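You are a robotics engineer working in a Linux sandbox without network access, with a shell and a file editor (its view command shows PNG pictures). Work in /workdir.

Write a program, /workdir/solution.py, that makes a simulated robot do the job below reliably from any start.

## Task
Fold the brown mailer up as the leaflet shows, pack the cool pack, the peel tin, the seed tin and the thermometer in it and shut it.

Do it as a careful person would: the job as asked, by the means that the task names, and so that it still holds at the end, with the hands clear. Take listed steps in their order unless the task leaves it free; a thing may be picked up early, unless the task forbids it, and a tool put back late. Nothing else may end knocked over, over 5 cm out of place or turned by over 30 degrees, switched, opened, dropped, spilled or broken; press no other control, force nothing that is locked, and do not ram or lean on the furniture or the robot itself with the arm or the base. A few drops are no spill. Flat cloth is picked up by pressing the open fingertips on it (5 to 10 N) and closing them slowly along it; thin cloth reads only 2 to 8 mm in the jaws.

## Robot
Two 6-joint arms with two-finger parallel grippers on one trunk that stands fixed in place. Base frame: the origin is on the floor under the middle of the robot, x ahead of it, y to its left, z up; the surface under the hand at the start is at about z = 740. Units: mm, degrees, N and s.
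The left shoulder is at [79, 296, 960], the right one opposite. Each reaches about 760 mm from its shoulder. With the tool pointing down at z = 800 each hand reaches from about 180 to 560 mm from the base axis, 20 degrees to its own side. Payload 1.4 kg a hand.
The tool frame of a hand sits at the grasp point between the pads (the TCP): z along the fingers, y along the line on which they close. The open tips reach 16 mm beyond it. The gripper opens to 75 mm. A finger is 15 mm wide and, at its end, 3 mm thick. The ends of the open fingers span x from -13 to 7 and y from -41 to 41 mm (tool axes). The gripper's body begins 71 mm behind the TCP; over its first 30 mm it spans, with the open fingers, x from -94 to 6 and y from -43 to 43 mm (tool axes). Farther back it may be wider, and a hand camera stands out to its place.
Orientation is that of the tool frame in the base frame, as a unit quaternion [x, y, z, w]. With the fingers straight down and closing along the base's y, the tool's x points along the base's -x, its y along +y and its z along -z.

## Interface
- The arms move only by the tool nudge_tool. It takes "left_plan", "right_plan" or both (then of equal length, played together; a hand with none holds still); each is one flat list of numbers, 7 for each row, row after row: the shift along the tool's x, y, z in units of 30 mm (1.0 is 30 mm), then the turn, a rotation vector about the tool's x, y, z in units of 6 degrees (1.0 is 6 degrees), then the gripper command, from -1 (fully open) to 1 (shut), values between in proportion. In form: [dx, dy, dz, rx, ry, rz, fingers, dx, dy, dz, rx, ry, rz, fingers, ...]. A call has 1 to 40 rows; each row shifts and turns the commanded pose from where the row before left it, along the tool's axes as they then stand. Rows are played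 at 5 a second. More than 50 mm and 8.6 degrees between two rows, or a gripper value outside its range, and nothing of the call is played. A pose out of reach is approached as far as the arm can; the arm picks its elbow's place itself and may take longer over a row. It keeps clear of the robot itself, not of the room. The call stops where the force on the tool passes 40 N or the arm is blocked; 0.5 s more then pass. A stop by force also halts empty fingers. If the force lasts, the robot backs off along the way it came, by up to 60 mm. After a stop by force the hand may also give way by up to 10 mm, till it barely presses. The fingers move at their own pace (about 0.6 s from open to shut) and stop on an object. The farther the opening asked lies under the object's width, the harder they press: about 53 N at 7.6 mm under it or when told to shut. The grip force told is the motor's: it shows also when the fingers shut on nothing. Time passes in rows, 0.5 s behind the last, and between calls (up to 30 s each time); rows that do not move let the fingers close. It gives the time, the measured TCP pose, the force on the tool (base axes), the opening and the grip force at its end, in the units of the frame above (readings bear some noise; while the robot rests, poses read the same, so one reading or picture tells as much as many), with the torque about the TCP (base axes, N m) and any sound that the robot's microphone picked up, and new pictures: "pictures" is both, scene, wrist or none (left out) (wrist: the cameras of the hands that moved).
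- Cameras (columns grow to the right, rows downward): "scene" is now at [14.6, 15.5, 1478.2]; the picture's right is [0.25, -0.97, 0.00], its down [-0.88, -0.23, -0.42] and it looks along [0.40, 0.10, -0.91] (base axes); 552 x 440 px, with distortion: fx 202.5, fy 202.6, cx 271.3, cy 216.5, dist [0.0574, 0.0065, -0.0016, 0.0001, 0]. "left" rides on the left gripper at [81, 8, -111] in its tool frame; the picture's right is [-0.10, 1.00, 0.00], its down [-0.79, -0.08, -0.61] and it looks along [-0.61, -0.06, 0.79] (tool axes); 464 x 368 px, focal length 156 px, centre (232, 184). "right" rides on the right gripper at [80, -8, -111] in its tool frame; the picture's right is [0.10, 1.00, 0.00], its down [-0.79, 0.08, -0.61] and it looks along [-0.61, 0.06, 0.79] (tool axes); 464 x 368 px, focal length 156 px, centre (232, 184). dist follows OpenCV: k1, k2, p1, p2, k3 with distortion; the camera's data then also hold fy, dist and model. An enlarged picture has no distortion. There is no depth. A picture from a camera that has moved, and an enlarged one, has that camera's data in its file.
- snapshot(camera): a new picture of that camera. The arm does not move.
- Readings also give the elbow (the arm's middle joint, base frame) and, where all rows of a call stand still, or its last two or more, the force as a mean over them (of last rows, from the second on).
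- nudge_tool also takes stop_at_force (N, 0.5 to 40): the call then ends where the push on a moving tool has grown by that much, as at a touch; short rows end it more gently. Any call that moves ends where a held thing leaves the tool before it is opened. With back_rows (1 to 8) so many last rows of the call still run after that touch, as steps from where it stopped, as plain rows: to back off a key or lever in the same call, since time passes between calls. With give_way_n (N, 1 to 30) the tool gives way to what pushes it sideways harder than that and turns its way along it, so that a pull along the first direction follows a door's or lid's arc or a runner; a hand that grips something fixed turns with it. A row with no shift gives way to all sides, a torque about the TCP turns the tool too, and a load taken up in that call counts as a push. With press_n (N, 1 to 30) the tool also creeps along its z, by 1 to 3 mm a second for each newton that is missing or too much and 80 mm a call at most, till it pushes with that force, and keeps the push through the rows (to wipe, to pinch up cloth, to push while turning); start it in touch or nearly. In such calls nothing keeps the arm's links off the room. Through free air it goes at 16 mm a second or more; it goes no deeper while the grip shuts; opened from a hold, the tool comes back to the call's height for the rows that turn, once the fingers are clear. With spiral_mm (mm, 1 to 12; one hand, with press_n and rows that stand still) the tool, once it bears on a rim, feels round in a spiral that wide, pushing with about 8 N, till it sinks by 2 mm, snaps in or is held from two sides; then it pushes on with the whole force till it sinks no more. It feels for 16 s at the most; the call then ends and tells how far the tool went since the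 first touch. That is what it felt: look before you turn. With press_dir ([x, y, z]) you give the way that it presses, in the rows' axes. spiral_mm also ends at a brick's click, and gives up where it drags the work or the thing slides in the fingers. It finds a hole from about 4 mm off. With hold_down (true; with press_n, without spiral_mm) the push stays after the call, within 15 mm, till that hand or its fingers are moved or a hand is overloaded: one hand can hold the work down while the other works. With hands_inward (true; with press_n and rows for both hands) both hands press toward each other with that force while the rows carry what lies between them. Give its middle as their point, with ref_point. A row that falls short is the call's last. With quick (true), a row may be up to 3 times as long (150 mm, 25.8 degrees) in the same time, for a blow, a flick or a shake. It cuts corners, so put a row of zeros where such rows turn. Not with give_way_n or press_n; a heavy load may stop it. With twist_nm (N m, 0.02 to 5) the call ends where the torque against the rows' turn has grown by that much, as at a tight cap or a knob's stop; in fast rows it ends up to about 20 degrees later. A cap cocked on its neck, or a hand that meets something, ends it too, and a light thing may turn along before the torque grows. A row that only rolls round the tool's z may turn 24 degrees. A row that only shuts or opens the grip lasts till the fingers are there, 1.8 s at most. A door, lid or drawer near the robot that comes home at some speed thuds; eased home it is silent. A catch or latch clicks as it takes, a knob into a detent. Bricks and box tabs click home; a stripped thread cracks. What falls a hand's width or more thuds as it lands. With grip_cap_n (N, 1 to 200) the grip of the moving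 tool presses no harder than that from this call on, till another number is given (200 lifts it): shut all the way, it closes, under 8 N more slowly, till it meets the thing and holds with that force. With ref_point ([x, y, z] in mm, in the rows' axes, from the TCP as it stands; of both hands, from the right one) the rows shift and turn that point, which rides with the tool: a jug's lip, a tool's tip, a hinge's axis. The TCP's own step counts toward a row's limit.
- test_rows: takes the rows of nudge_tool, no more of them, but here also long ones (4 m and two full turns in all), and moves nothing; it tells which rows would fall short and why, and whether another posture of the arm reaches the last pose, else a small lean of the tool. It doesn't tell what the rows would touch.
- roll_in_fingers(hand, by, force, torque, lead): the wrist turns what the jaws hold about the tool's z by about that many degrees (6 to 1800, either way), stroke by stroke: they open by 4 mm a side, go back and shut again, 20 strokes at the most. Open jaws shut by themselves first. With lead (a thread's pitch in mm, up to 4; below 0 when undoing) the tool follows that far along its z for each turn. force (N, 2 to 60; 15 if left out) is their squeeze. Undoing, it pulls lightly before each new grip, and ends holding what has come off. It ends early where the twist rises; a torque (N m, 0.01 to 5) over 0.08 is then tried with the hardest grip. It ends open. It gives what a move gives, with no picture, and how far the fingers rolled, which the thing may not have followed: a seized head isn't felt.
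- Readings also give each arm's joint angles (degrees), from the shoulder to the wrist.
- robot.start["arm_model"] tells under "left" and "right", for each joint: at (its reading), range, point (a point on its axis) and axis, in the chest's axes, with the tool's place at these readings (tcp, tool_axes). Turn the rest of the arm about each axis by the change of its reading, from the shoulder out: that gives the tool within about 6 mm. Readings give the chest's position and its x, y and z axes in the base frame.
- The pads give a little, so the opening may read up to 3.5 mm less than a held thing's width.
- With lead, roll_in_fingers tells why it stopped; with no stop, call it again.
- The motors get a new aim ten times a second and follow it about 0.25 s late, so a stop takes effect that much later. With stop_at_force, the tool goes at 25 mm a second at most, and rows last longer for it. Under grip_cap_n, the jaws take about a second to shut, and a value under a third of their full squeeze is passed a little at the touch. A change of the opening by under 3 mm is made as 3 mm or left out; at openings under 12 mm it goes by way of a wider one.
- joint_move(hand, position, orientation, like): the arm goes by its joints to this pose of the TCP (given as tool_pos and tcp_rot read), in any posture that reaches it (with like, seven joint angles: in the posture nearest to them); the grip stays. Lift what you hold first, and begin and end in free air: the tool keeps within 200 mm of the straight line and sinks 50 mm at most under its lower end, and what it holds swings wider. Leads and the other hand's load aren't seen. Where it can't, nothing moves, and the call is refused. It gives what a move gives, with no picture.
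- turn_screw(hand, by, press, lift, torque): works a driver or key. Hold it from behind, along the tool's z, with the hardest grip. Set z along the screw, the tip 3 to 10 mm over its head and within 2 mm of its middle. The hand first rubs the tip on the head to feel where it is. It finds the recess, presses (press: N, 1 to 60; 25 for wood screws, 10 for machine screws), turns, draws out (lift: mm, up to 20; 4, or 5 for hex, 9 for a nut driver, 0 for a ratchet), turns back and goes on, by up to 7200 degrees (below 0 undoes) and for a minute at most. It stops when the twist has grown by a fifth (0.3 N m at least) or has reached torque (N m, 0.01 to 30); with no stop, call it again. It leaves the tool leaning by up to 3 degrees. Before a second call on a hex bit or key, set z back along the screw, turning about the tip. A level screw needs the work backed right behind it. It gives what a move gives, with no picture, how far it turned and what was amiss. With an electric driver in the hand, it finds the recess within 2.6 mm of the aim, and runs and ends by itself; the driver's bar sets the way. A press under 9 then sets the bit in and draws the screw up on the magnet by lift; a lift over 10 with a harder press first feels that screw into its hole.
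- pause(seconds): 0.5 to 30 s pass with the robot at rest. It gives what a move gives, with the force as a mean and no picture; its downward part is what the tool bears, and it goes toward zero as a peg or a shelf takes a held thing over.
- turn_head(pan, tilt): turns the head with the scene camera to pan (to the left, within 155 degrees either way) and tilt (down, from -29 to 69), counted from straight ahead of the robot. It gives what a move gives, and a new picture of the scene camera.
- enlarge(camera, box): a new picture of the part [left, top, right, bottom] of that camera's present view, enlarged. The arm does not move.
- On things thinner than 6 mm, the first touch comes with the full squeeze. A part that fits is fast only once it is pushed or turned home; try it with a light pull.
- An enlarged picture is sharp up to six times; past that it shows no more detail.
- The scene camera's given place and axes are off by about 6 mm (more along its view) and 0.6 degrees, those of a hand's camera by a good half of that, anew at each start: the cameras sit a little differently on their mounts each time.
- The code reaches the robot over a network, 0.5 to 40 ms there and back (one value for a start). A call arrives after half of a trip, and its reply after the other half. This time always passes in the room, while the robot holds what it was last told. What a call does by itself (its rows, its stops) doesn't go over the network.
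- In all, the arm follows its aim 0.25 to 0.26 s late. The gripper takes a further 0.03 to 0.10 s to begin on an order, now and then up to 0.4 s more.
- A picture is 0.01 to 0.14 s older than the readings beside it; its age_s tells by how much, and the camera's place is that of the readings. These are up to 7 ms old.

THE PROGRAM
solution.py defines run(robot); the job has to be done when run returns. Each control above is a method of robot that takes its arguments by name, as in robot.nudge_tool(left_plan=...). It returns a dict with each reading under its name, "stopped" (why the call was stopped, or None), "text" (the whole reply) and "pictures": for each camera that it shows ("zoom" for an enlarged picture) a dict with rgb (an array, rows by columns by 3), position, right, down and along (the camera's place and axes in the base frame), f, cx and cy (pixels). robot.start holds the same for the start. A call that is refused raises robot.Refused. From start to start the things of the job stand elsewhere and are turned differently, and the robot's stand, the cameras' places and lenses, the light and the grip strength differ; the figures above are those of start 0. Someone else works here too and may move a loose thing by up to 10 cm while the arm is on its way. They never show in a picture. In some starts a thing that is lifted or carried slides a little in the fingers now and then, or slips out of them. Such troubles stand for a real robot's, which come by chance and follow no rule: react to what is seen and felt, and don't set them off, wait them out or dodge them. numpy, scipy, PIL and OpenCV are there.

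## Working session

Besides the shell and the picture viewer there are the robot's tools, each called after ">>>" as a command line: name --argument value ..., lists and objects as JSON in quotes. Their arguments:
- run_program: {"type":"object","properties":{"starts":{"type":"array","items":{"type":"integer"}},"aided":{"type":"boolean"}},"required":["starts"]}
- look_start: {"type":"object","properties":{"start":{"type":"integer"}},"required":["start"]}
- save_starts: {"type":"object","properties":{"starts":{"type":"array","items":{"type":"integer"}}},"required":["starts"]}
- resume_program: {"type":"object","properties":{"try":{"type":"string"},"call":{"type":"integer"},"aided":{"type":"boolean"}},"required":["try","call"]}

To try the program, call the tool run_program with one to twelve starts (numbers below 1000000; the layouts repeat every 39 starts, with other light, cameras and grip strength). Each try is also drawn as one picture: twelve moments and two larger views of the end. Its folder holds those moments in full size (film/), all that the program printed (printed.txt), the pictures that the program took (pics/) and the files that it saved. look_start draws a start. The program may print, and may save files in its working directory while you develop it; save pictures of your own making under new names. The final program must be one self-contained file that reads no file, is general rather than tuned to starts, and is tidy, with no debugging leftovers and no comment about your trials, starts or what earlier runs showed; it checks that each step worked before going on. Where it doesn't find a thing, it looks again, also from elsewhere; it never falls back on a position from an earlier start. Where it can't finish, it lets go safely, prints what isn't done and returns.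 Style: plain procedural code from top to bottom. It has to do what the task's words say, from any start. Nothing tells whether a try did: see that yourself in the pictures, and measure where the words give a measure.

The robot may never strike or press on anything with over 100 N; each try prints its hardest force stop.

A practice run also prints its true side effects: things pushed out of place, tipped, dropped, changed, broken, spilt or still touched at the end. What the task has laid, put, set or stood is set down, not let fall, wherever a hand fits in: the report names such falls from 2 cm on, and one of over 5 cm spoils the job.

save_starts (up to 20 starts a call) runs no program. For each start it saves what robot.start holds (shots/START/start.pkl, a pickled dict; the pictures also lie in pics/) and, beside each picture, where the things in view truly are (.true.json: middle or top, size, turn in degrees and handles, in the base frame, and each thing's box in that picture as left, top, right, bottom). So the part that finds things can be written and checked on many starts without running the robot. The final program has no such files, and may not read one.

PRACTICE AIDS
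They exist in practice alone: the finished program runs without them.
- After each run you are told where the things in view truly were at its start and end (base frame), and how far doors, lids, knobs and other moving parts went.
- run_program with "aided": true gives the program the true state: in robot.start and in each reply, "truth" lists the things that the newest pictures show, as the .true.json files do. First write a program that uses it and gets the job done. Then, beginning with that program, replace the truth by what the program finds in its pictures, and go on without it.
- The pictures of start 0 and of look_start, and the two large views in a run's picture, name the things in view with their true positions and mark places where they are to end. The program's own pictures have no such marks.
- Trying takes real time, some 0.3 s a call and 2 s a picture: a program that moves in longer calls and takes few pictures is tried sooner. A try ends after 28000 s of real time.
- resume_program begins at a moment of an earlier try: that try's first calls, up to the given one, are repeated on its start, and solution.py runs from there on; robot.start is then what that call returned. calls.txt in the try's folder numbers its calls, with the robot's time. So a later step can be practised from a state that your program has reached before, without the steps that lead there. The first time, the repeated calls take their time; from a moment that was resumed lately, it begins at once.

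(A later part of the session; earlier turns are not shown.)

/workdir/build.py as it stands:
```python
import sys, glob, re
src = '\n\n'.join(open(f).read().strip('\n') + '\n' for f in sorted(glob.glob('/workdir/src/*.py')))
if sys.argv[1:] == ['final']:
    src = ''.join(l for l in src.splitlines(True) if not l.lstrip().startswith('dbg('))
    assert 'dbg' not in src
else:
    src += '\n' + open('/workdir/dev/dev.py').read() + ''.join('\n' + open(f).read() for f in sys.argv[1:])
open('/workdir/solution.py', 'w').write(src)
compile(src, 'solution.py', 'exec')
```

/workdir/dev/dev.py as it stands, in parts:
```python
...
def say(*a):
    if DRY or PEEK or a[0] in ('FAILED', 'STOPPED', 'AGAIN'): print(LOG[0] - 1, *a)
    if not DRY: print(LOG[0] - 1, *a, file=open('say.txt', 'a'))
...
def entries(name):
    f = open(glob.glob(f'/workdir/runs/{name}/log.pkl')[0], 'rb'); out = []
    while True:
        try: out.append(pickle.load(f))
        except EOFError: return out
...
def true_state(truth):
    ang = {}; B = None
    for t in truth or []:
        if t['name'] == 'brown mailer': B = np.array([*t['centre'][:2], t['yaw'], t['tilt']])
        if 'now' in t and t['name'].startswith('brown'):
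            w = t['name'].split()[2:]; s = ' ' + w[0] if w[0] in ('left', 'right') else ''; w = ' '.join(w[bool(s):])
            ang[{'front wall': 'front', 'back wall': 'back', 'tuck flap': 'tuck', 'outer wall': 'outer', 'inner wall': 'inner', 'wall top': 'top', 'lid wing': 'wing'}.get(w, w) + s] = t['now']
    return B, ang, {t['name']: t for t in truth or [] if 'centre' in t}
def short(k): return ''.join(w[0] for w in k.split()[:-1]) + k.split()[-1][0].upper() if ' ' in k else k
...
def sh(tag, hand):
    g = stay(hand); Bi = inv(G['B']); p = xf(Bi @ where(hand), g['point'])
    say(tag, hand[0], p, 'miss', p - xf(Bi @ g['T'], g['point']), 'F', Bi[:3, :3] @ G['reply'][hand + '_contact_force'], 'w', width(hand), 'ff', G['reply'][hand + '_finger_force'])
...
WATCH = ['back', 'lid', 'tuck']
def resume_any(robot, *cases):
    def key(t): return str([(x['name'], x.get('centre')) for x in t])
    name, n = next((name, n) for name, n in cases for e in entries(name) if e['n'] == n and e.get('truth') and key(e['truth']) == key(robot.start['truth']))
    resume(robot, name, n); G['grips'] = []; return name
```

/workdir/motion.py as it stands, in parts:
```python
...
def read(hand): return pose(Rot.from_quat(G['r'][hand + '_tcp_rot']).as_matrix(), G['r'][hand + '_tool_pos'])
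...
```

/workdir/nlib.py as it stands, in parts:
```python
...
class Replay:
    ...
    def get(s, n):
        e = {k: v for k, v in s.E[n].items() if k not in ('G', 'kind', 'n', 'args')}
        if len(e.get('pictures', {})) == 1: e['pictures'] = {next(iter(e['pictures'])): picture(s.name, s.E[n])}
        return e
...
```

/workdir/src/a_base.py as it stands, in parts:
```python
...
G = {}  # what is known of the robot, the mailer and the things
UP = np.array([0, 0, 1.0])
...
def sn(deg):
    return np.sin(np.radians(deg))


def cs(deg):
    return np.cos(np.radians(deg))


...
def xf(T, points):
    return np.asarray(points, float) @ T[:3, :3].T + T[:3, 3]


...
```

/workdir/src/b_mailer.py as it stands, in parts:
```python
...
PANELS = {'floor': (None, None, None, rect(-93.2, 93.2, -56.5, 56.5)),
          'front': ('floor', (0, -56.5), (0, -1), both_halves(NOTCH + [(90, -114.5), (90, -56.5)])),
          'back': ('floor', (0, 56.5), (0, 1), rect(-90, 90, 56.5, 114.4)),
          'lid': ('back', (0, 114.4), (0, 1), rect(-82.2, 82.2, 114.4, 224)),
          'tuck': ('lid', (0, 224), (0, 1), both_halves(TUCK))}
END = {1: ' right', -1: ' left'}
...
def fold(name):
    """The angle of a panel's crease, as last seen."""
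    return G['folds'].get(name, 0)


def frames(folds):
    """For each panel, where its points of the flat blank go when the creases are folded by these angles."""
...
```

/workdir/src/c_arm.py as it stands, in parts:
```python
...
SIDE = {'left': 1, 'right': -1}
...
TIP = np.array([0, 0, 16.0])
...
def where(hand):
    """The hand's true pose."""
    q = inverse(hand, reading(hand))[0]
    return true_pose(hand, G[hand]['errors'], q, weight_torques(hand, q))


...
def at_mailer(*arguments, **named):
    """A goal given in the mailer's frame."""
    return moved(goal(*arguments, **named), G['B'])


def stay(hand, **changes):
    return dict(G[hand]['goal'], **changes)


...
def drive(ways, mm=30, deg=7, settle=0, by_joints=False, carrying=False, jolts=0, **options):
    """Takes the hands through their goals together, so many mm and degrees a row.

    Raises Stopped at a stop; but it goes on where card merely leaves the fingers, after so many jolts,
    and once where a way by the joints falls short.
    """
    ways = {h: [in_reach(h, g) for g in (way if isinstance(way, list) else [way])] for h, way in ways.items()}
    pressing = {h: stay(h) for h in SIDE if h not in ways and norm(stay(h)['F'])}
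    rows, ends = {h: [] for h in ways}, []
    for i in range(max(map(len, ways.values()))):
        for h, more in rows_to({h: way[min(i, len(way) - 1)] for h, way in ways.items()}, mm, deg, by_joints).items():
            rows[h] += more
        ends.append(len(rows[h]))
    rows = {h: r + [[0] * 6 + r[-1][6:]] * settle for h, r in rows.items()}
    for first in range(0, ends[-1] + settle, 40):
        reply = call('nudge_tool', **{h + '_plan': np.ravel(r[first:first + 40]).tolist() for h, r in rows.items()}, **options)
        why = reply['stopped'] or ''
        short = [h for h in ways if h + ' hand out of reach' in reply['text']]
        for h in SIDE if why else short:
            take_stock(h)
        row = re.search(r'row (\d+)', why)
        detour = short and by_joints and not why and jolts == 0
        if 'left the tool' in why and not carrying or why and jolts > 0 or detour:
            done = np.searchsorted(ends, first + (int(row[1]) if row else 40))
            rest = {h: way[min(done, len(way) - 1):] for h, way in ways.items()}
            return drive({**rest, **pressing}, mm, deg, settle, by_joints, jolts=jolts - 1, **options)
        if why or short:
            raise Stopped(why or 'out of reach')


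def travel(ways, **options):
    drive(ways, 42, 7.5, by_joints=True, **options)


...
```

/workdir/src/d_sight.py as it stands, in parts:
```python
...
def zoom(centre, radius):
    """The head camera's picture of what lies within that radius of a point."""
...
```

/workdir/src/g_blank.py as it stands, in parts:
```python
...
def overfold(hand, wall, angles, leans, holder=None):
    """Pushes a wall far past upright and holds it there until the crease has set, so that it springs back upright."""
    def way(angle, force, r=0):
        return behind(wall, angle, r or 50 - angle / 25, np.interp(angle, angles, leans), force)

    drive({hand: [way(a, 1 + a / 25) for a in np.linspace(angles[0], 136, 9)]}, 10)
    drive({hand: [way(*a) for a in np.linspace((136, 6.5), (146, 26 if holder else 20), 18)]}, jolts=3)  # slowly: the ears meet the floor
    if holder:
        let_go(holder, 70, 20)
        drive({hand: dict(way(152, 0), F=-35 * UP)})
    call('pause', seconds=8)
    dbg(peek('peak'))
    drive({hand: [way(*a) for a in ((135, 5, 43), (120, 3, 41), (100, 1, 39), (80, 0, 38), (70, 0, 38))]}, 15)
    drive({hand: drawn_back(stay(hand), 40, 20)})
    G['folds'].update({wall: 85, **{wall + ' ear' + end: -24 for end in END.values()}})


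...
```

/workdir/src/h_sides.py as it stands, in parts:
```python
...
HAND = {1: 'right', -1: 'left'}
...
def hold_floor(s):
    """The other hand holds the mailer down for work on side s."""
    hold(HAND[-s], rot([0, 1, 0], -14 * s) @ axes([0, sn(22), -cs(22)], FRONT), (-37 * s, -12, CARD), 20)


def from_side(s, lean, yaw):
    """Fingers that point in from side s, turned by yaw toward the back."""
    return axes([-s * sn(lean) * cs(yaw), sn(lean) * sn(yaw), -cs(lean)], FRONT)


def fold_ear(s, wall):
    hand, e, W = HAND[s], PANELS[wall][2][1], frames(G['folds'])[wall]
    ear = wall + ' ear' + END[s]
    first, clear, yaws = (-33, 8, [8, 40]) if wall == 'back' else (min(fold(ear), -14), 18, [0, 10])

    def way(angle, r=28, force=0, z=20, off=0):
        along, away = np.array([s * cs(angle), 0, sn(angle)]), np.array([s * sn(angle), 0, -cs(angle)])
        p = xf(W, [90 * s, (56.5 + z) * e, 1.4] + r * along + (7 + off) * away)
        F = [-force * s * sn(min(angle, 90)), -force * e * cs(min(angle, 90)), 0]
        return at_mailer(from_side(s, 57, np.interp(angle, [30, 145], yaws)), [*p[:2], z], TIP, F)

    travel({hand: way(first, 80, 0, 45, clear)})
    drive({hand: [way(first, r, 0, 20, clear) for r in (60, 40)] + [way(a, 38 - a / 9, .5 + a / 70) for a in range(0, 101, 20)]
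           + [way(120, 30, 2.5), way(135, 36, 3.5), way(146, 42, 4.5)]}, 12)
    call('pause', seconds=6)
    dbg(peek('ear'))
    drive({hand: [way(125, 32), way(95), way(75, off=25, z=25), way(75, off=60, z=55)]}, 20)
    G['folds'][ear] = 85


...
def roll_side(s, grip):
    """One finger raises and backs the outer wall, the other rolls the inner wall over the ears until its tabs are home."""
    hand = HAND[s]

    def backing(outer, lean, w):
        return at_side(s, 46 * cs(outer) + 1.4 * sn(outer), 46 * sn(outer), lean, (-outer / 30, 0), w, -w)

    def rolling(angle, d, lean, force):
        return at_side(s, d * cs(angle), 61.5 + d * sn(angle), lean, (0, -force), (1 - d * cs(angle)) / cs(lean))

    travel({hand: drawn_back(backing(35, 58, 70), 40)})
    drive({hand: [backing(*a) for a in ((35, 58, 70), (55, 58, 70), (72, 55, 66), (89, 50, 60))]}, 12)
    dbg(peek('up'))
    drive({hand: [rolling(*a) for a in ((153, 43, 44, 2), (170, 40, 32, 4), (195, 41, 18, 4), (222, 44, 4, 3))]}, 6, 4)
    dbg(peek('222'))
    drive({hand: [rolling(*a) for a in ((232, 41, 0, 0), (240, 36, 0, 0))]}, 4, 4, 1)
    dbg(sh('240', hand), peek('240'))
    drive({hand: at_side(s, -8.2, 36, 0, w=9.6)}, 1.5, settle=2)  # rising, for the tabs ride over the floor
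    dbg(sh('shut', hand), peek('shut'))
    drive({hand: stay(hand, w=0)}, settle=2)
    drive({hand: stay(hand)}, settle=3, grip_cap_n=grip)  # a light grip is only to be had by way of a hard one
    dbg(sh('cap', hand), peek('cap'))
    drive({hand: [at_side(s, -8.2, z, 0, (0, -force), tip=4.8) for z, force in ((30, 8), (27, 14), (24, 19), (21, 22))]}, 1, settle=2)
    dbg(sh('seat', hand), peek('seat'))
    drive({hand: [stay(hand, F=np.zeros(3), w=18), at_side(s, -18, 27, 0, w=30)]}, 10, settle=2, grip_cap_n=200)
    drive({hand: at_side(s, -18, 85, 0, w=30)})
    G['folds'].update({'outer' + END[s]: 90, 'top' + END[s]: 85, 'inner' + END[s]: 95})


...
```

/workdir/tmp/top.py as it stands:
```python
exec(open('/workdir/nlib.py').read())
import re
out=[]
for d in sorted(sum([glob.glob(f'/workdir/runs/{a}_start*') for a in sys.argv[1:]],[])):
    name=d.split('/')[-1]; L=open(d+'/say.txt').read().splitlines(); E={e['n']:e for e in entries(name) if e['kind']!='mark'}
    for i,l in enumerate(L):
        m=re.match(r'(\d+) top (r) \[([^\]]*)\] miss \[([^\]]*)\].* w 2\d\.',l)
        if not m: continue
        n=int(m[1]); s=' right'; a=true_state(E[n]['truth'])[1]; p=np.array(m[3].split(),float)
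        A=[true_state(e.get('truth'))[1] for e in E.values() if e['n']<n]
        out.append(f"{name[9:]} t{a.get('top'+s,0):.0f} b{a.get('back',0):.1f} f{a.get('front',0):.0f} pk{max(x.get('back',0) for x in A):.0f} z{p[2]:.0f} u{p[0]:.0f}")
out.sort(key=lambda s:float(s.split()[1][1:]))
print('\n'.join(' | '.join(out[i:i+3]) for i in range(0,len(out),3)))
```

```bash
cd /workdir && python3 - <<'EOF'
def sub(f, a, b):
    s = open(f).read(); assert s.count(a) == 1, (f, a, s.count(a)); open(f, 'w').write(s.replace(a, b))
sub('src/h_sides.py', """    drive({hand: stay(hand, w=0)}, settle=2)
    drive({hand: stay(hand)}, settle=3, grip_cap_n=grip)  # a light grip is only to be had by way of a hard one
""", """    for _ in range(3):  # a light grip is only to be had by way of a hard one
        drive({hand: stay(hand, w=0)}, settle=3, grip_cap_n=200)
        drive({hand: stay(hand)}, settle=4, grip_cap_n=grip)
        if G['reply'][hand + '_finger_force'] < grip + 9:
            break
""")
sub('src/c_arm.py', "if 'left the tool' in why and not carrying or why", "if 'left the tool' in why and not carrying and jolts > -12 or why")
EOF
cat > tmp/t.py <<'EOF'
exec(open('/workdir/nlib.py').read())
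for name,a,b in ('124_start98',263,277),('118_start87',228,236):
    print(name)
    for e in entries(name):
        if a<=e['n']<=b and e['kind'] in('nudge_tool','pause'):
            G.update(e['G']); G['reply']=e; Bi=inv(G['B']); k=e['args']; B,ang,_=true_state(e.get('truth'))
            print(' ',e['n'],e['kind'][:5],[len(k[h+'_plan'])//7 if h+'_plan' in k else 0 for h in SIDE],*[f"{h[0]} {xf(Bi@where(h),stay(h)['point']).round()} F{(Bi[:3,:3]@e[h+'_contact_force']).round()}" for h in SIDE],B,{short(k):round(v) for k,v in ang.items() if k in('front','back','front ear right')},(e['stopped'] or '')[:18])
EOF
python3 tmp/t.py
```

```text
124_start98
  263 nudge [4, 0] l [  0. -58. 120.] F[ 1. -0. -3.] r [451. -96. 150.] F[-1. -1.  0.] [392.  -2. -91.   0.] {'front': 89, 'feR': -26, 'back': 79} 
  264 nudge [10, 10] l [-309. -103.  148.] F[-0.  3.  3.] r [310. -95. 151.] F[1. 4. 1.] [392.  -2. -91.   0.] {'feR': -26} 
  268 nudge [10, 0] l [-39. -12. 113.] F[-4. -4.  0.] r [310. -99. 150.] F[ 1.  0. -0.] [392.  -2. -91.   0.] {'front': 89, 'back': 79} 
  269 nudge [5, 0] l [-38. -15.  11.] F[ 0. -0.  2.] r [310. -99. 150.] F[-0.  2.  0.] [392.  -2. -91.   0.] {'front': 89, 'back': 79, 'feR': -26} 
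  270 nudge [4, 0] l [-40. -16.   0.] F[-1. -2. 21.] r [310. -99. 150.] F[1. 0. 0.] [392.  -2. -91.   0.] {'front': 89, 'back': 79, 'feR': -26} 
  271 nudge [0, 9] l [-39. -16.   0.] F[-2. -2. 20.] r [153. 116.  41.] F[-1. -6.  1.] [392.  -2. -91.   0.] {'front': 89, 'back': 79} 
  272 nudge [0, 21] l [-39. -16.   0.] F[-2. -2. 19.] r [52. 24. 21.] F[-1.  2. -4.] [392.  -2. -91.   0.] {'front': 89, 'back': 77, 'feR': -26} 
  273 pause [0, 0] l [-39. -16.   0.] F[-4. -4. 20.] r [52. 27. 23.] F[ 0.  2. -3.] [392.  -2. -91.   0.] {'front': 89, 'back': 76, 'feR': -26} 
  274 nudge [0, 8] l [-38. -16.   0.] F[-4. -3. 18.] r [161.  62.  54.] F[-0. -0. -4.] [392.  -2. -91.   0.] {'front': 89, 'back': 76} 
  275 nudge [0, 4] l [-38. -16.   0.] F[-4. -3. 19.] r [ 148. -113.   44.] F[ 1.  2. -3.] [392.  -2. -91.   0.] {'front': 89, 'feR': -26, 'back': 76} 
  276 nudge [0, 17] l [-58.  -0.   3.] F[-3. -3.  3.] r [ 81. -32.  18.] F[-1. -1.  1.] [415.  24. -80.   0.] {'feR': 8, 'front': 98, 'back': 76} stopped in row 17 
  277 nudge [3, 0] l [-59.   0.   2.] F[-2. -1.  8.] r [ 82. -34.  17.] F[-0. -1.  1.] [415.  24. -80.   0.] {'feR': 7, 'front': 97, 'back': 76} 
118_start87
  228 nudge [5, 0] l [-39. -16.  11.] F[-1. -0.  3.] r [308. -93. 151.] F[ 0.  2. -0.] [398.  -4. -91.   0.] {'front': 87, 'back': 78, 'feR': -24} 
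  229 nudge [4, 0] l [-39. -17.  -1.] F[-4. -3. 24.] r [308. -93. 151.] F[2. 2. 1.] [398.  -4. -91.   0.] {'front': 87, 'back': 78, 'feR': -24} 
  230 nudge [0, 9] l [-39. -17.  -1.] F[-4. -3. 23.] r [163. 107.  43.] F[-0. -5.  2.] [398.  -5. -91.   0.] {'front': 87, 'back': 78} 
  231 nudge [0, 20] l [-39. -17.  -1.] F[-3. -1. 25.] r [53. 25. 22.] F[-1.  3. -4.] [398.  -5. -91.   0.] {'front': 87, 'back': 76, 'feR': -24} 
  232 pause [0, 0] l [-38. -17.  -1.] F[-3. -2. 24.] r [54. 28. 22.] F[-1.  2. -4.] [398.  -5. -91.   0.] {'front': 87, 'back': 75, 'feR': -24} 
  233 nudge [0, 8] l [-38. -17.  -1.] F[-4. -2. 24.] r [163.  60.  53.] F[-1.  1. -3.] [398.  -5. -91.   0.] {'front': 87, 'back': 75} 
  234 nudge [0, 4] l [-38. -17.  -1.] F[-5. -2. 25.] r [ 152. -114.   47.] F[ 0.  0. -2.] [398.  -5. -91.   0.] {'front': 87, 'feR': -24, 'back': 75} 
  235 nudge [0, 17] l [-44. -11.   2.] F[-1.  2.  7.] r [ 81. -33.   8.] F[ 0. -1. -2.] [405.   3. -89.   0.] {'feR': 114, 'front': 83, 'back': 74} stopped in row 17 
  236 nudge [1, 0] l [-44. -11.   2.] F[-2.  1. 13.] r [ 82. -35.   7.] F[ 0. -1. -2.] [405.   3. -90.   0.] {'feR': 112, 'front': 83, 'back': 74} 
```

```bash
cd /workdir && grep -n "MARK folding the right ears" runs/124_start98/say.txt; cat > tmp/x.py <<'EOF'
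def run(robot):
    global PEEK
    resume_any(robot, ('124_start98', 262))
    PEEK = True
    hold_floor(1); fold_ear(1, 'back')
    WATCH[:] = ['front', 'front ear right', 'outer right']
    s, wall = 1, 'front'
    hand, e, W = HAND[s], PANELS[wall][2][1], frames(G['folds'])[wall]
    ear = wall + ' ear' + END[s]
    first, clear, yaws = (min(fold(ear), -14), 18, [0, 10])
    def way(angle, r=28, force=0, z=20, off=0):
        along, away = np.array([s * cs(angle), 0, sn(angle)]), np.array([s * sn(angle), 0, -cs(angle)])
        p = xf(W, [90 * s, (56.5 + z) * e, 1.4] + r * along + (7 + off) * away)
        F = [-force * s * sn(min(angle, 90)), -force * e * cs(min(angle, 90)), 0]
        return at_mailer(from_side(s, 57, np.interp(angle, [30, 145], yaws)), [*p[:2], z], TIP, F)
    travel({hand: way(first, 80, 0, 45, clear)})
    for g in [way(first, r, 0, 20, clear) for r in (60, 40)] + [way(a, 38 - a / 9, .5 + a / 70) for a in range(0, 101, 20)] + [way(120, 30, 2.5)]:
        drive({hand: g}, 12)
        sh('at', hand); zoom(xf(G['B'], [110, -50, 20]), 90); B, ang, _ = true_state(TRUTH); say(B, {k: v for k, v in ang.items() if k in WATCH}, G['reply']['left_contact_force'])
EOF
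python3 build.py tmp/x.py; grep -n "^26[0-4] " runs/124_start98/calls.txt
```

```text
80:267 MARK folding the right ears in t=407
260:260 394.8 s nudge_tool
261:261 400.0 s nudge_tool
262:262 401.5 s nudge_tool
263:263 402.9 s nudge_tool
264:264 405.5 s nudge_tool
```

```bash
cd /workdir && sed -i "s/('124_start98', 262)/('124_start98', 267)/" tmp/x.py && python3 build.py tmp/x.py
```

```text
(no output)
```

>>> resume_program --try "124_start98" --call 267 --aided true

```text
start 98: the program ran to its end; ended at 439 s after 27 calls; force stops 0; side effects: post box is still touched; post box right front ear is still touched; picture: runs/125_start98/film.png
truly, at the start (base frame, mm): brown mailer middle [356.0, 3.0, 741.0], turned 16.0 degrees; cool pack middle [250.0, 310.0, 749.0], turned 170.0 degrees; brown mailer inside top [355.0, 6.0, 743.0], turned 16.0 degrees; peel tin middle [576.0, 310.0, 749.0], turned 18.0 degrees; seed tin middle [506.0, -219.0, 749.0], turned 147.0 degrees; thermometer middle [245.0, -253.0, 748.0], turned 177.0 degrees; brown mailer front wall middle [379.0, -80.0, 741.0], turned to 0.0 degrees (shut 90.0, open 0.0); brown mailer left front ear middle [268.0, -109.0, 741.0], turned to -0.0 degrees (shut 90.0, open 0.0); brown mailer left outer wall middle [238.0, -30.0, 741.0], turned to -0.0 degrees (shut 90.0, open 0.0); brown mailer left wall top middle [207.0, -39.0, 741.0], turned to -0.0 degrees (shut 90.0, open 0.0); brown mailer lid middle [311.0, 166.0, 741.0], turned to -0.0 degrees (shut 90.0, open 0.0); brown mailer left inner wall middle [177.0, -48.0, 741.0], turned to 0.0 degrees (shut 90.0, open 0.0); brown mailer tuck flap middle [289.0, 243.0, 741.0], turned to -0.0 degrees (shut 90.0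, open 0.0); brown mailer left lid wing middle [211.0, 139.0, 741.0], turned to 0.0 degrees (shut 90.0, open 0.0); brown mailer back wall middle [333.0, 85.0, 741.0], turned to -0.0 degrees (shut 90.0, open 0.0); brown mailer left back ear middle [223.0, 53.0, 741.0], turned to 0.0 degrees (shut 90.0, open 0.0)
truly, at the end (base frame, mm): brown mailer middle [394.0, -1.0, 741.0], turned -90.0 degrees; cool pack middle [343.0, 487.0, 749.0], turned 118.0 degrees; brown mailer inside top [398.0, -1.0, 743.0], turned -90.0 degrees; seed tin middle [538.0, -405.0, 749.0], turned 147.0 degrees; thermometer middle [419.0, -408.0, 748.0], turned -121.0 degrees; brown mailer right front ear middle [357.0, -79.0, 772.0], turned to 117.4 degrees (shut 90.0, open 0.0); brown mailer right outer wall middle [395.0, -123.0, 741.0], turned to 0.0 degrees (shut 90.0, open 0.0); brown mailer front wall middle [334.0, -1.0, 770.0], turned to 83.1 degrees (shut 90.0, open 0.0); brown mailer right back ear middle [433.0, -94.0, 774.0], turned to 83.1 degrees (shut 90.0, open 0.0); brown mailer right wall top middle [395.0, -156.0, 742.0], turned to 0.6 degrees (shut 90.0, open 0.0); brown mailer back wall middle [458.0, -1.0, 770.0], turned to 76.3 degrees (shut 90.0, open 0.0); brown mailer left outer wall middle [394.0, 122.0, 742.0], turned to 0.1 degrees (shut 90.0, open 0.0); brown mailer left front ear middle [323.0, 111.0, 768.0], turned to -25.7 degrees (shut 90.0, open 0.0); brown mailer right inner wall middle [395.0, -188.0, 742.0], turned to 0.0 degrees (shut 90.0, open 0.0); brown mailer left back ear middle [463.0, 113.0, 767.0], turned to -14.0 degrees (shut 90.0, open 0.0); brown mailer left wall top middle [394.0, 154.0, 742.0], turned to -0.1 degrees (shut 90.0, open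 0.0)
truly, parts that move: brown mailer front wall turns from 90 (shut) to 0 (open) degrees: 0 at the start, 0 to 152.7 on the way, 83.1 at the end; brown mailer left front ear turns from 90 (shut) to 0 (open) degrees: -0 at the start, -51.2 to 0.2 on the way, -25.7 at the end; brown mailer left outer wall turns from 90 (shut) to 0 (open) degrees: -0 at the start, -0 to 0.3 on the way, 0.1 at the end; brown mailer left wall top turns from 90 (shut) to 0 (open) degrees: -0 at the start, -0.1 to -0 on the way, -0.1 at the end; brown mailer lid turns from 90 (shut) to 0 (open) degrees: -0 at the start, -49.2 to 6.5 on the way, -25.6 at the end; brown mailer left inner wall turns from 90 (shut) to 0 (open) degrees: 0 at the start, -0.1 to 0 on the way, -0 at the end; brown mailer tuck flap turns from 90 (shut) to 0 (open) degrees: -0 at the start, -0 to 44.9 on the way, 17.1 at the end; brown mailer left lid wing turns from 90 (shut) to 0 (open) degrees: 0 at the start, 0 to 0.3 on the way, 0.3 at the end
274 peek ear [392.  -2. -91.   0.] back:76 beL:-14 beR:142 front:89 feL:-26 feR:-26
277 at r [ 131.8 -105.2   19.8] miss [-1.  -0.4 -0.2] F [-0.4 -1.1  2.4] w 0.0 ff 34.2
278 [392.  -2. -91.   0.] {'front ear right': -25.7, 'front': 89.1, 'outer right': 0.6} [-3.4, 3.6, 19.4]
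279 at r [ 115.8 -108.9   23.1] miss [  0.9 -12.9   3.1] F [ 8.8 -6.6  8. ] w 0.0 ff 34.0
280 [392.  -2. -91.   0.] {'front ear right': -39.3, 'front': 93.3, 'outer right': 0.6} [-2.4, 2.5, 18.7]
281 at r [128.5 -62.1  19.2] miss [ 0.5  0.9 -0.8] F [ 0.4 -3.7  2.7] w 0.0 ff 34.9
282 [394.  -1. -90.   0.] {'front ear right': 5.9, 'front': 102.4, 'outer right': 0.4} [-1.6, 3.5, 19.3]
283 at r [127.6 -54.2  19.5] miss [ 1.6 -3.9 -0.5] F [ 3.1 -6.5  4. ] w 0.0 ff 34.8
284 [394.  -1. -90.   0.] {'front ear right': 16.2, 'front': 97.9, 'outer right': -0.0} [-2.2, 2.5, 19.1]
285 at r [120.7 -41.6  20.2] miss [ 0.5 -1.9  0.2] F [ 0.8 -2.9  2.6] w 0.0 ff 34.8
286 [394.  -1. -90.   0.] {'front ear right': 34.3, 'outer right': -0.0, 'front': 93.7} [-2.4, 3.1, 19.5]
287 at r [110.8 -35.1  20.7] miss [-0.9 -2.8  0.7] F [ 1.6 -3.2  3.9] w 0.0 ff 34.7
288 [394.  -1. -90.   0.] {'front ear right': 50.2, 'outer right': -0.0, 'front': 92.6} [-2.1, 3.5, 20.0]
289 at r [101.7 -30.4  19.6] miss [-0.2 -1.9 -0.4] F [ 2.8  3.7 -3.5] w 0.0 ff 34.1
290 [394.  -1. -90.   0.] {'front ear right': 68.3, 'outer right': 0.0, 'front': 92.6} [-1.4, 3.5, 19.1]
291 at r [ 92.7 -31.5  18.4] miss [ 0.5 -3.2 -1.6] F [ 2.8  3.4 -3.6] w 0.0 ff 34.7
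292 [394.  -1. -90.   0.] {'front ear right': 84.5, 'outer right': 0.0, 'front': 92.3} [-1.4, 3.0, 19.0]
293 at r [ 80.7 -28.3  19.5] miss [-0.4 -1.8 -0.5] F [ 1.8  4.5 -4. ] w 0.0 ff 34.8
294 [394.  -1. -90.   0.] {'front ear right': 117.4, 'outer right': 0.0, 'front': 83.1} [-1.6, 2.6, 18.8]
```

```bash
cd /workdir && python3 - <<'EOF'
def sub(f, a, b):
    s = open(f).read(); assert s.count(a) == 1, (f, a, s.count(a)); open(f, 'w').write(s.replace(a, b))
sub('src/g_blank.py', "drive({hand: dict(way(152, 0), F=-35 * UP)})", "drive({hand: dict(way(152, 0), F=way(172, 37)['F'])})  # nearly straight down, or the mailer would slide")
sub('src/h_sides.py', """    first, clear, yaws = (-33, 8, [8, 40]) if wall == 'back' else (min(fold(ear), -14), 18, [0, 10])
""", """    first, clear, yaws = (-33, 8, [8, 40]) if wall == 'back' else (min(fold(ear), -14), 19, [12, 10])
""")
sub('src/h_sides.py', """    travel({hand: way(first, 80, 0, 45, clear)})
    drive({hand: [way(first, r, 0, 20, clear) for r in (60, 40)] + [way(a, 38 - a / 9, .5 + a / 70) for a in range(0, 101, 20)]
""", """    travel({hand: way(first, 80, 0, 45, 8)})
    drive({hand: [way(first, r, 0, 20, clear) for r in (60, 44)] + [way(a, 42 - a / 7, .5 + a / 70) for a in range(0, 101, 20)]
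""")
s=open('tmp/x.py').read()
s=s.replace("18, [0, 10])","19, [12, 10])").replace("45, clear)})","45, 8)})").replace("(60, 40)","(60, 44)").replace("38 - a / 9","42 - a / 7")
open('tmp/x.py','w').write(s)
EOF
python3 build.py tmp/x.py
```

```text
(no output)
```

>>> resume_program --try "124_start98" --call 267 --aided true

```text
start 98: the program ran to its end; ended at 439 s after 27 calls; force stops 0; side effects: post box is still touched; post box right front ear is still touched; picture: runs/126_start98/film.png
truly, at the start (base frame, mm): brown mailer middle [356.0, 3.0, 741.0], turned 16.0 degrees; cool pack middle [250.0, 310.0, 749.0], turned 170.0 degrees; brown mailer inside top [355.0, 6.0, 743.0], turned 16.0 degrees; peel tin middle [576.0, 310.0, 749.0], turned 18.0 degrees; seed tin middle [506.0, -219.0, 749.0], turned 147.0 degrees; thermometer middle [245.0, -253.0, 748.0], turned 177.0 degrees; brown mailer front wall middle [379.0, -80.0, 741.0], turned to 0.0 degrees (shut 90.0, open 0.0); brown mailer left front ear middle [268.0, -109.0, 741.0], turned to -0.0 degrees (shut 90.0, open 0.0); brown mailer left outer wall middle [238.0, -30.0, 741.0], turned to -0.0 degrees (shut 90.0, open 0.0); brown mailer left wall top middle [207.0, -39.0, 741.0], turned to -0.0 degrees (shut 90.0, open 0.0); brown mailer lid middle [311.0, 166.0, 741.0], turned to -0.0 degrees (shut 90.0, open 0.0); brown mailer left inner wall middle [177.0, -48.0, 741.0], turned to 0.0 degrees (shut 90.0, open 0.0); brown mailer tuck flap middle [289.0, 243.0, 741.0], turned to -0.0 degrees (shut 90.0, open 0.0); brown mailer left lid wing middle [211.0, 139.0, 741.0], turned to 0.0 degrees (shut 90.0, open 0.0); brown mailer back wall middle [333.0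, 85.0, 741.0], turned to -0.0 degrees (shut 90.0, open 0.0); brown mailer left back ear middle [223.0, 53.0, 741.0], turned to 0.0 degrees (shut 90.0, open 0.0)
truly, at the end (base frame, mm): brown mailer middle [392.0, -2.0, 741.0], turned -91.0 degrees; cool pack middle [343.0, 487.0, 749.0], turned 118.0 degrees; brown mailer inside top [396.0, -2.0, 743.0], turned -91.0 degrees; peel tin middle [424.0, 393.0, 749.0], turned 18.0 degrees; thermometer middle [419.0, -408.0, 748.0], turned -121.0 degrees; brown mailer right front ear middle [354.0, -81.0, 771.0], turned to 116.2 degrees (shut 90.0, open 0.0); brown mailer right outer wall middle [391.0, -125.0, 742.0], turned to 0.6 degrees (shut 90.0, open 0.0); brown mailer front wall middle [333.0, -2.0, 770.0], turned to 84.3 degrees (shut 90.0, open 0.0); brown mailer right back ear middle [430.0, -96.0, 774.0], turned to 83.4 degrees (shut 90.0, open 0.0); brown mailer right wall top middle [390.0, -157.0, 742.0], turned to -0.1 degrees (shut 90.0, open 0.0); brown mailer back wall middle [456.0, -3.0, 770.0], turned to 75.8 degrees (shut 90.0, open 0.0); brown mailer left outer wall middle [394.0, 120.0, 742.0], turned to 0.1 degrees (shut 90.0, open 0.0); brown mailer left front ear middle [323.0, 111.0, 768.0], turned to -25.7 degrees (shut 90.0, open 0.0); brown mailer right inner wall middle [390.0, -189.0, 742.0], turned to -0.0 degrees (shut 90.0, open 0.0); brown mailer left back ear middle [463.0, 111.0, 767.0], turned to -14.0 degrees (shut 90.0, open 0.0); brown mailer left wall top middle [394.0, 152.0, 742.0], turned to -0.1 degrees (shut 90.0, open 0.0)
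truly, parts that move: brown mailer front wall turns from 90 (shut) to 0 (open) degrees: 0 at the start, 0 to 92.4 on the way, 84.3 at the end; brown mailer left front ear turns from 90 (shut) to 0 (open) degrees: -0 at the start, -25.7 to -0 on the way, -25.7 at the end; brown mailer left outer wall turns from 90 (shut) to 0 (open) degrees: -0 at the start, -0 to 0.1 on the way, 0.1 at the end; brown mailer left wall top turns from 90 (shut) to 0 (open) degrees: -0 at the start, -0.1 to -0 on the way, -0.1 at the end; brown mailer lid turns from 90 (shut) to 0 (open) degrees: -0 at the start, -25.6 to -0 on the way, -25.6 at the end; brown mailer left inner wall turns from 90 (shut) to 0 (open) degrees: 0 at the start, 0 to 0 on the way, -0 at the end; brown mailer tuck flap turns from 90 (shut) to 0 (open) degrees: -0 at the start, -0 to 17.1 on the way, 17.1 at the end; brown mailer left lid wing turns from 90 (shut) to 0 (open) degrees: 0 at the start, 0 to 0.3 on the way, 0.3 at the end
274 peek ear [392.  -2. -91.   0.] back:76 beL:-14 beR:142 front:89 feL:-26 feR:-26
275 TILTED right 2
276 TILTED right 4
277 at r [ 131.1 -108.7   19.2] miss [-1.3 -2.9 -0.8] F [ 0.2 -2.2  2.4] w 0.0 ff 34.7
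278 [392.  -2. -91.   0.] {'front ear right': -25.7, 'front': 89.1, 'outer right': 0.6} [-2.8, 2.4, 19.1]
279 at r [ 117.8 -101.9   18.8] miss [-0.2 -3.2 -1.2] F [1.9 0.8 1.8] w 0.0 ff 35.0
280 [392.  -2. -91.   0.] {'front ear right': -25.7, 'front': 89.1, 'outer right': 0.6} [-2.0, 2.7, 19.0]
281 at r [131.2 -61.4  20.5] miss [-0.8  1.6  0.5] F [-1.  -2.5  3.4] w 0.0 ff 34.7
282 [392.  -2. -91.   0.] {'front ear right': 9.8, 'front': 92.4, 'outer right': 0.6} [-3.7, 3.4, 19.6]
283 at r [129.1 -49.1  21.3] miss [-0.1 -0.   1.3] F [ 1.2 -3.3  2.3] w 0.0 ff 35.2
284 [392.  -2. -91.   0.] {'front ear right': 22.4, 'front': 92.2, 'outer right': 0.6} [-2.7, 1.9, 19.9]
285 at r [120.5 -40.8  21.6] miss [-1.8 -2.9  1.6] F [ 0.7 -1.5  1.2] w 0.0 ff 34.8
286 [392.  -2. -91.   0.] {'front ear right': 37.4, 'outer right': 0.6, 'front': 92.0} [-2.9, 3.2, 18.6]
287 at r [113.  -33.7  19.9] miss [ 0.2 -3.2 -0.1] F [ 2.2 -3.8  3.7] w 0.0 ff 35.1
288 [392.  -2. -91.   0.] {'front ear right': 53.3, 'outer right': 0.6, 'front': 92.0} [-2.0, 2.8, 19.4]
289 at r [102.9 -29.2  20.2] miss [ 0.7 -2.1  0.2] F [ 1.8 -2.4  4.1] w 0.0 ff 35.1
290 [392.  -2. -91.   0.] {'front ear right': 71.3, 'outer right': 0.6, 'front': 92.0} [-2.5, 3.4, 18.6]
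291 at r [ 92.9 -28.3  18.5] miss [ 0.8 -0.8 -1.5] F [ 2.8 -3.1  3.1] w 0.0 ff 35.2
292 [392.  -2. -91.   0.] {'front ear right': 89.4, 'outer right': 0.6, 'front': 91.3} [-2.7, 2.1, 20.0]
293 at r [ 80.3 -27.3  20. ] miss [-0.7 -0.9 -0. ] F [ 2.3 -2.4  3.4] w 0.0 ff 34.7
294 [392.  -2. -91.   0.] {'front ear right': 116.2, 'outer right': 0.6, 'front': 84.3} [-2.9, 2.2, 19.7]
```

```bash
cd /workdir && python3 build.py
```

```text
(no output)
```

>>> run_program --starts '[88,102,103,104,106,107,108,109,110,111,112,113]' --aided true

```text
start 88: the program ran to its end; ended at 1057 s after 579 calls; force stops 1, the hardest at 40 N; side effects: none; picture: runs/127_start88/film.png
truly, at the start (base frame, mm): brown mailer middle [456.0, 132.0, 741.0], turned -85.0 degrees; cool pack middle [624.0, 457.0, 749.0], turned 40.0 degrees; brown mailer inside top [460.0, 132.0, 743.0], turned -85.0 degrees; peel tin middle [532.0, 439.0, 749.0], turned -73.0 degrees; seed tin middle [359.0, -145.0, 749.0], turned -173.0 degrees; thermometer middle [375.0, -67.0, 748.0], turned 44.0 degrees; brown mailer right front ear middle [382.0, 10.0, 741.0], turned to -0.0 degrees (shut 90.0, open 0.0); brown mailer front wall middle [371.0, 124.0, 741.0], turned to 0.0 degrees (shut 90.0, open 0.0); brown mailer right outer wall middle [467.0, 10.0, 741.0], turned to -0.0 degrees (shut 90.0, open 0.0); brown mailer right wall top middle [470.0, -22.0, 741.0], turned to 0.0 degrees (shut 90.0, open 0.0); brown mailer right inner wall middle [473.0, -54.0, 741.0], turned to 0.0 degrees (shut 90.0, open 0.0); brown mailer left front ear middle [361.0, 239.0, 741.0], turned to -0.0 degrees (shut 90.0, open 0.0); brown mailer right back ear middle [550.0, 25.0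, 741.0], turned to 0.0 degrees (shut 90.0, open 0.0); brown mailer left inner wall middle [439.0, 318.0, 741.0], turned to 0.0 degrees (shut 90.0, open 0.0); brown mailer back wall middle [541.0, 140.0, 741.0], turned to -0.0 degrees (shut 90.0, open 0.0); brown mailer left outer wall middle [444.0, 254.0, 741.0], turned to -0.0 degrees (shut 90.0, open 0.0)
truly, at the end (base frame, mm): brown mailer middle [409.0, 8.0, 741.0], turned -91.0 degrees; brown mailer left wall top middle [411.0, 98.0, 799.0], turned to 92.8 degrees (shut 90.0, open 0.0); brown mailer left front ear middle [379.0, 99.0, 770.0], turned to 89.5 degrees (shut 90.0, open 0.0); brown mailer left outer wall middle [411.0, 102.0, 771.0], turned to 89.5 degrees (shut 90.0, open 0.0); brown mailer right wall top middle [407.0, -82.0, 799.0], turned to 91.2 degrees (shut 90.0, open 0.0); brown mailer left inner wall middle [411.0, 94.0, 771.0], turned to 86.5 degrees (shut 90.0, open 0.0); brown mailer right front ear middle [375.0, -81.0, 770.0], turned to 89.5 degrees (shut 90.0, open 0.0); brown mailer left lid wing middle [411.0, 88.0, 776.0], turned to 94.1 degrees (shut 90.0, open 0.0); brown mailer right outer wall middle [407.0, -86.0, 771.0], turned to 89.5 degrees (shut 90.0, open 0.0); brown mailer right inner wall middle [407.0, -78.0, 771.0], turned to 88.1 degrees (shut 90.0, open 0.0); brown mailer right lid wing middle [408.0, -72.0, 776.0], turned to 96.3 degrees (shut 90.0, open 0.0); brown mailer front wall middle [352.0, 9.0, 770.0], turned to 89.1 degrees (shut 90.0, open 0.0); brown mailer tuck flap middle [355.0, 9.0, 769.0], turned to 88.4 degrees (shut 90.0, open 0.0); brown mailer lid middle [409.0, 8.0, 797.0], turned to 91.1 degrees (shut 90.0, open 0.0); brown mailer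 back wall middle [465.0, 7.0, 771.0], turned to 91.3 degrees (shut 90.0, open 0.0)
truly, parts that move: brown mailer right front ear turns from 90 (shut) to 0 (open) degrees: -0 at the start, -30.1 to 144.7 on the way, 89.5 at the end; brown mailer front wall turns from 90 (shut) to 0 (open) degrees: 0 at the start, 0 to 147.4 on the way, 89.1 at the end; brown mailer right outer wall turns from 90 (shut) to 0 (open) degrees: -0 at the start, -0.2 to 90.5 on the way, 89.5 at the end; brown mailer right wall top turns from 90 (shut) to 0 (open) degrees: 0 at the start, -0.5 to 93.2 on the way, 91.2 at the end; brown mailer right inner wall turns from 90 (shut) to 0 (open) degrees: 0 at the start, -0.5 to 110.6 on the way, 88.1 at the end; brown mailer left front ear turns from 90 (shut) to 0 (open) degrees: -0 at the start, -30.1 to 146 on the way, 89.5 at the end; brown mailer right back ear turns from 90 (shut) to 0 (open) degrees: 0 at the start, -53 to 141.3 on the way, 89.5 at the end; brown mailer left inner wall turns from 90 (shut) to 0 (open) degrees: 0 at the start, 0 to 108.2 on the way, 86.5 at the end
133 AGAIN sliding the blank into place
136 STOPPED stopped in row 24 (right hand): the force on the tool passed its limit at 40 N (
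136 FAILED sliding the blank into place stopped in row 24 (right hand): the force on the tool passed its limit at 40 N (the readings are from after the stop); the commanded pose is now the measured one
144 AGAIN sliding the blank into place
152 AGAIN sliding the blank into place
348 STOPPED stopped in row 4 (right hand): the held thing left the tool; the commanded pose 
350 STOPPED stopped in row 8 (right hand): the held thing left the tool; the commanded pose 
394 STOPPED stopped in row 7 (left hand): the held thing left the tool; the commanded pose i
563 STOPPED stopped in row 2 (right hand): the held thing left the tool; the commanded pose 
The mailer is folded, packed and shut.

start 102: the program ran to its end; ended at 1034 s after 574 calls; force stops 0; side effects: none; picture: runs/127_start102/film.png
truly, at the start (base frame, mm): brown mailer middle [415.0, -8.0, 741.0], turned -72.0 degrees; cool pack middle [483.0, 480.0, 749.0], turned -146.0 degrees; brown mailer inside top [419.0, -6.0, 743.0], turned -72.0 degrees; peel tin middle [507.0, 230.0, 749.0], turned -20.0 degrees; seed tin middle [605.0, -152.0, 749.0], turned -138.0 degrees; thermometer middle [508.0, -346.0, 748.0], turned -20.0 degrees; brown mailer right inner wall middle [474.0, -185.0, 741.0], turned to 0.0 degrees (shut 90.0, open 0.0); brown mailer right front ear middle [372.0, -143.0, 741.0], turned to -0.0 degrees (shut 90.0, open 0.0); brown mailer right wall top middle [464.0, -155.0, 741.0], turned to 0.0 degrees (shut 90.0, open 0.0); brown mailer left inner wall middle [357.0, 170.0, 741.0], turned to 0.0 degrees (shut 90.0, open 0.0); brown mailer right outer wall middle [454.0, -124.0, 741.0], turned to -0.0 degrees (shut 90.0, open 0.0)
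truly, at the end (base frame, mm): brown mailer middle [406.0, 11.0, 741.0], turned -86.0 degrees; brown mailer left wall top middle [401.0, 101.0, 799.0], turned to 93.2 degrees (shut 90.0, open 0.0); brown mailer left front ear middle [369.0, 99.0, 770.0], turned to 89.5 degrees (shut 90.0, open 0.0); brown mailer left outer wall middle [401.0, 104.0, 771.0], turned to 89.5 degrees (shut 90.0, open 0.0); brown mailer left inner wall middle [401.0, 97.0, 771.0], turned to 86.1 degrees (shut 90.0, open 0.0); brown mailer left lid wing middle [402.0, 92.0, 776.0], turned to 92.9 degrees (shut 90.0, open 0.0); brown mailer right wall top middle [412.0, -79.0, 799.0], turned to 90.8 degrees (shut 90.0, open 0.0); brown mailer right front ear middle [380.0, -81.0, 770.0], turned to 89.5 degrees (shut 90.0, open 0.0); brown mailer right outer wall middle [412.0, -82.0, 771.0], turned to 89.5 degrees (shut 90.0, open 0.0); brown mailer right inner wall middle [412.0, -75.0, 771.0], turned to 88.5 degrees (shut 90.0, open 0.0); brown mailer right lid wing middle [412.0, -69.0, 776.0], turned to 95.4 degrees (shut 90.0, open 0.0); brown mailer front wall middle [350.0, 7.0, 770.0], turned to 89.1 degrees (shut 90.0, open 0.0); brown mailer tuck flap middle [353.0, 8.0, 769.0], turned to 88.5 degrees (shut 90.0, open 0.0); brown mailer lid middle [407.0, 11.0, 797.0], turned to 91.1 degrees (shut 90.0, open 0.0); brown mailer back wall middle [462.0, 15.0, 771.0], turned to 91.3 degrees (shut 90.0, open 0.0)
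truly, parts that move: brown mailer right inner wall turns from 90 (shut) to 0 (open) degrees: 0 at the start, 0 to 112.1 on the way, 88.5 at the end; brown mailer right front ear turns from 90 (shut) to 0 (open) degrees: -0 at the start, -52.3 to 144.3 on the way, 89.5 at the end; brown mailer right wall top turns from 90 (shut) to 0 (open) degrees: 0 at the start, -1.2 to 98.5 on the way, 90.8 at the end; brown mailer left inner wall turns from 90 (shut) to 0 (open) degrees: 0 at the start, 0 to 107.9 on the way, 86.1 at the end; brown mailer right outer wall turns from 90 (shut) to 0 (open) degrees: -0 at the start, -0.2 to 90.4 on the way, 89.5 at the end; brown mailer left wall top turns from 90 (shut) to 0 (open) degrees: 0 at the start, -0.5 to 99.3 on the way, 93.2 at the end; brown mailer left outer wall turns from 90 (shut) to 0 (open) degrees: -0 at the start, -0.3 to 90.5 on the way, 89.5 at the end; brown mailer left back ear turns from 90 (shut) to 0 (open) degrees: 0 at the start, -67.5 to 143.6 on the way, 89.5 at the end
121 AGAIN sliding the blank into place
129 AGAIN sliding the blank into place
196 STOPPED stopped in row 6 (left hand): the held thing left the tool; the commanded pose i
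398 STOPPED stopped in row 5 (left hand): the held thing left the tool; the commanded pose i
398 FAILED packing the cool pack stopped in row 5 (left hand): the held thing left the tool; the commanded pose is now the measured one
412 AGAIN packing the cool pack
The mailer is folded, packed and shut.

start 103: the program ran to its end; ended at 979 s after 536 calls; force stops 0; side effects: none; picture: runs/127_start103/film.png
truly, at the start (base frame, mm): brown mailer middle [487.0, 157.0, 741.0], turned -152.0 degrees; cool pack middle [490.0, 369.0, 749.0], turned -148.0 degrees; brown mailer inside top [489.0, 154.0, 743.0], turned -152.0 degrees; peel tin middle [597.0, 354.0, 749.0], turned -67.0 degrees; seed tin middle [360.0, -350.0, 749.0], turned -57.0 degrees; thermometer middle [488.0, -175.0, 748.0], turned -2.0 degrees; brown mailer right inner wall middle [322.0, 70.0, 741.0], turned to 0.0 degrees (shut 90.0, open 0.0); brown mailer right wall top middle [351.0, 85.0, 741.0], turned to 0.0 degrees (shut 90.0, open 0.0); brown mailer right back ear middle [425.0, 29.0, 741.0], turned to 0.0 degrees (shut 90.0, open 0.0); brown mailer right outer wall middle [379.0, 100.0, 741.0], turned to -0.0 degrees (shut 90.0, open 0.0); brown mailer right lid wing middle [476.0, -42.0, 741.0], turned to 0.0 degrees (shut 90.0, open 0.0); brown mailer right front ear middle [346.0, 178.0, 741.0], turned to -0.0 degrees (shut 90.0, open 0.0); brown mailer back wall middle [528.0, 82.0, 741.0], turned to -0.0 degrees (shut 90.0, open 0.0); brown mailer lid middle [567.0, 8.0, 741.0], turned to -0.0 degrees (shut 90.0, open 0.0); brown mailer front wall middle [447.0, 233.0, 741.0], turned to 0.0 degrees (shut 90.0, open 0.0); brown mailer tuck flap middle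 [605.0, -63.0, 741.0], turned to -0.0 degrees (shut 90.0, open 0.0)
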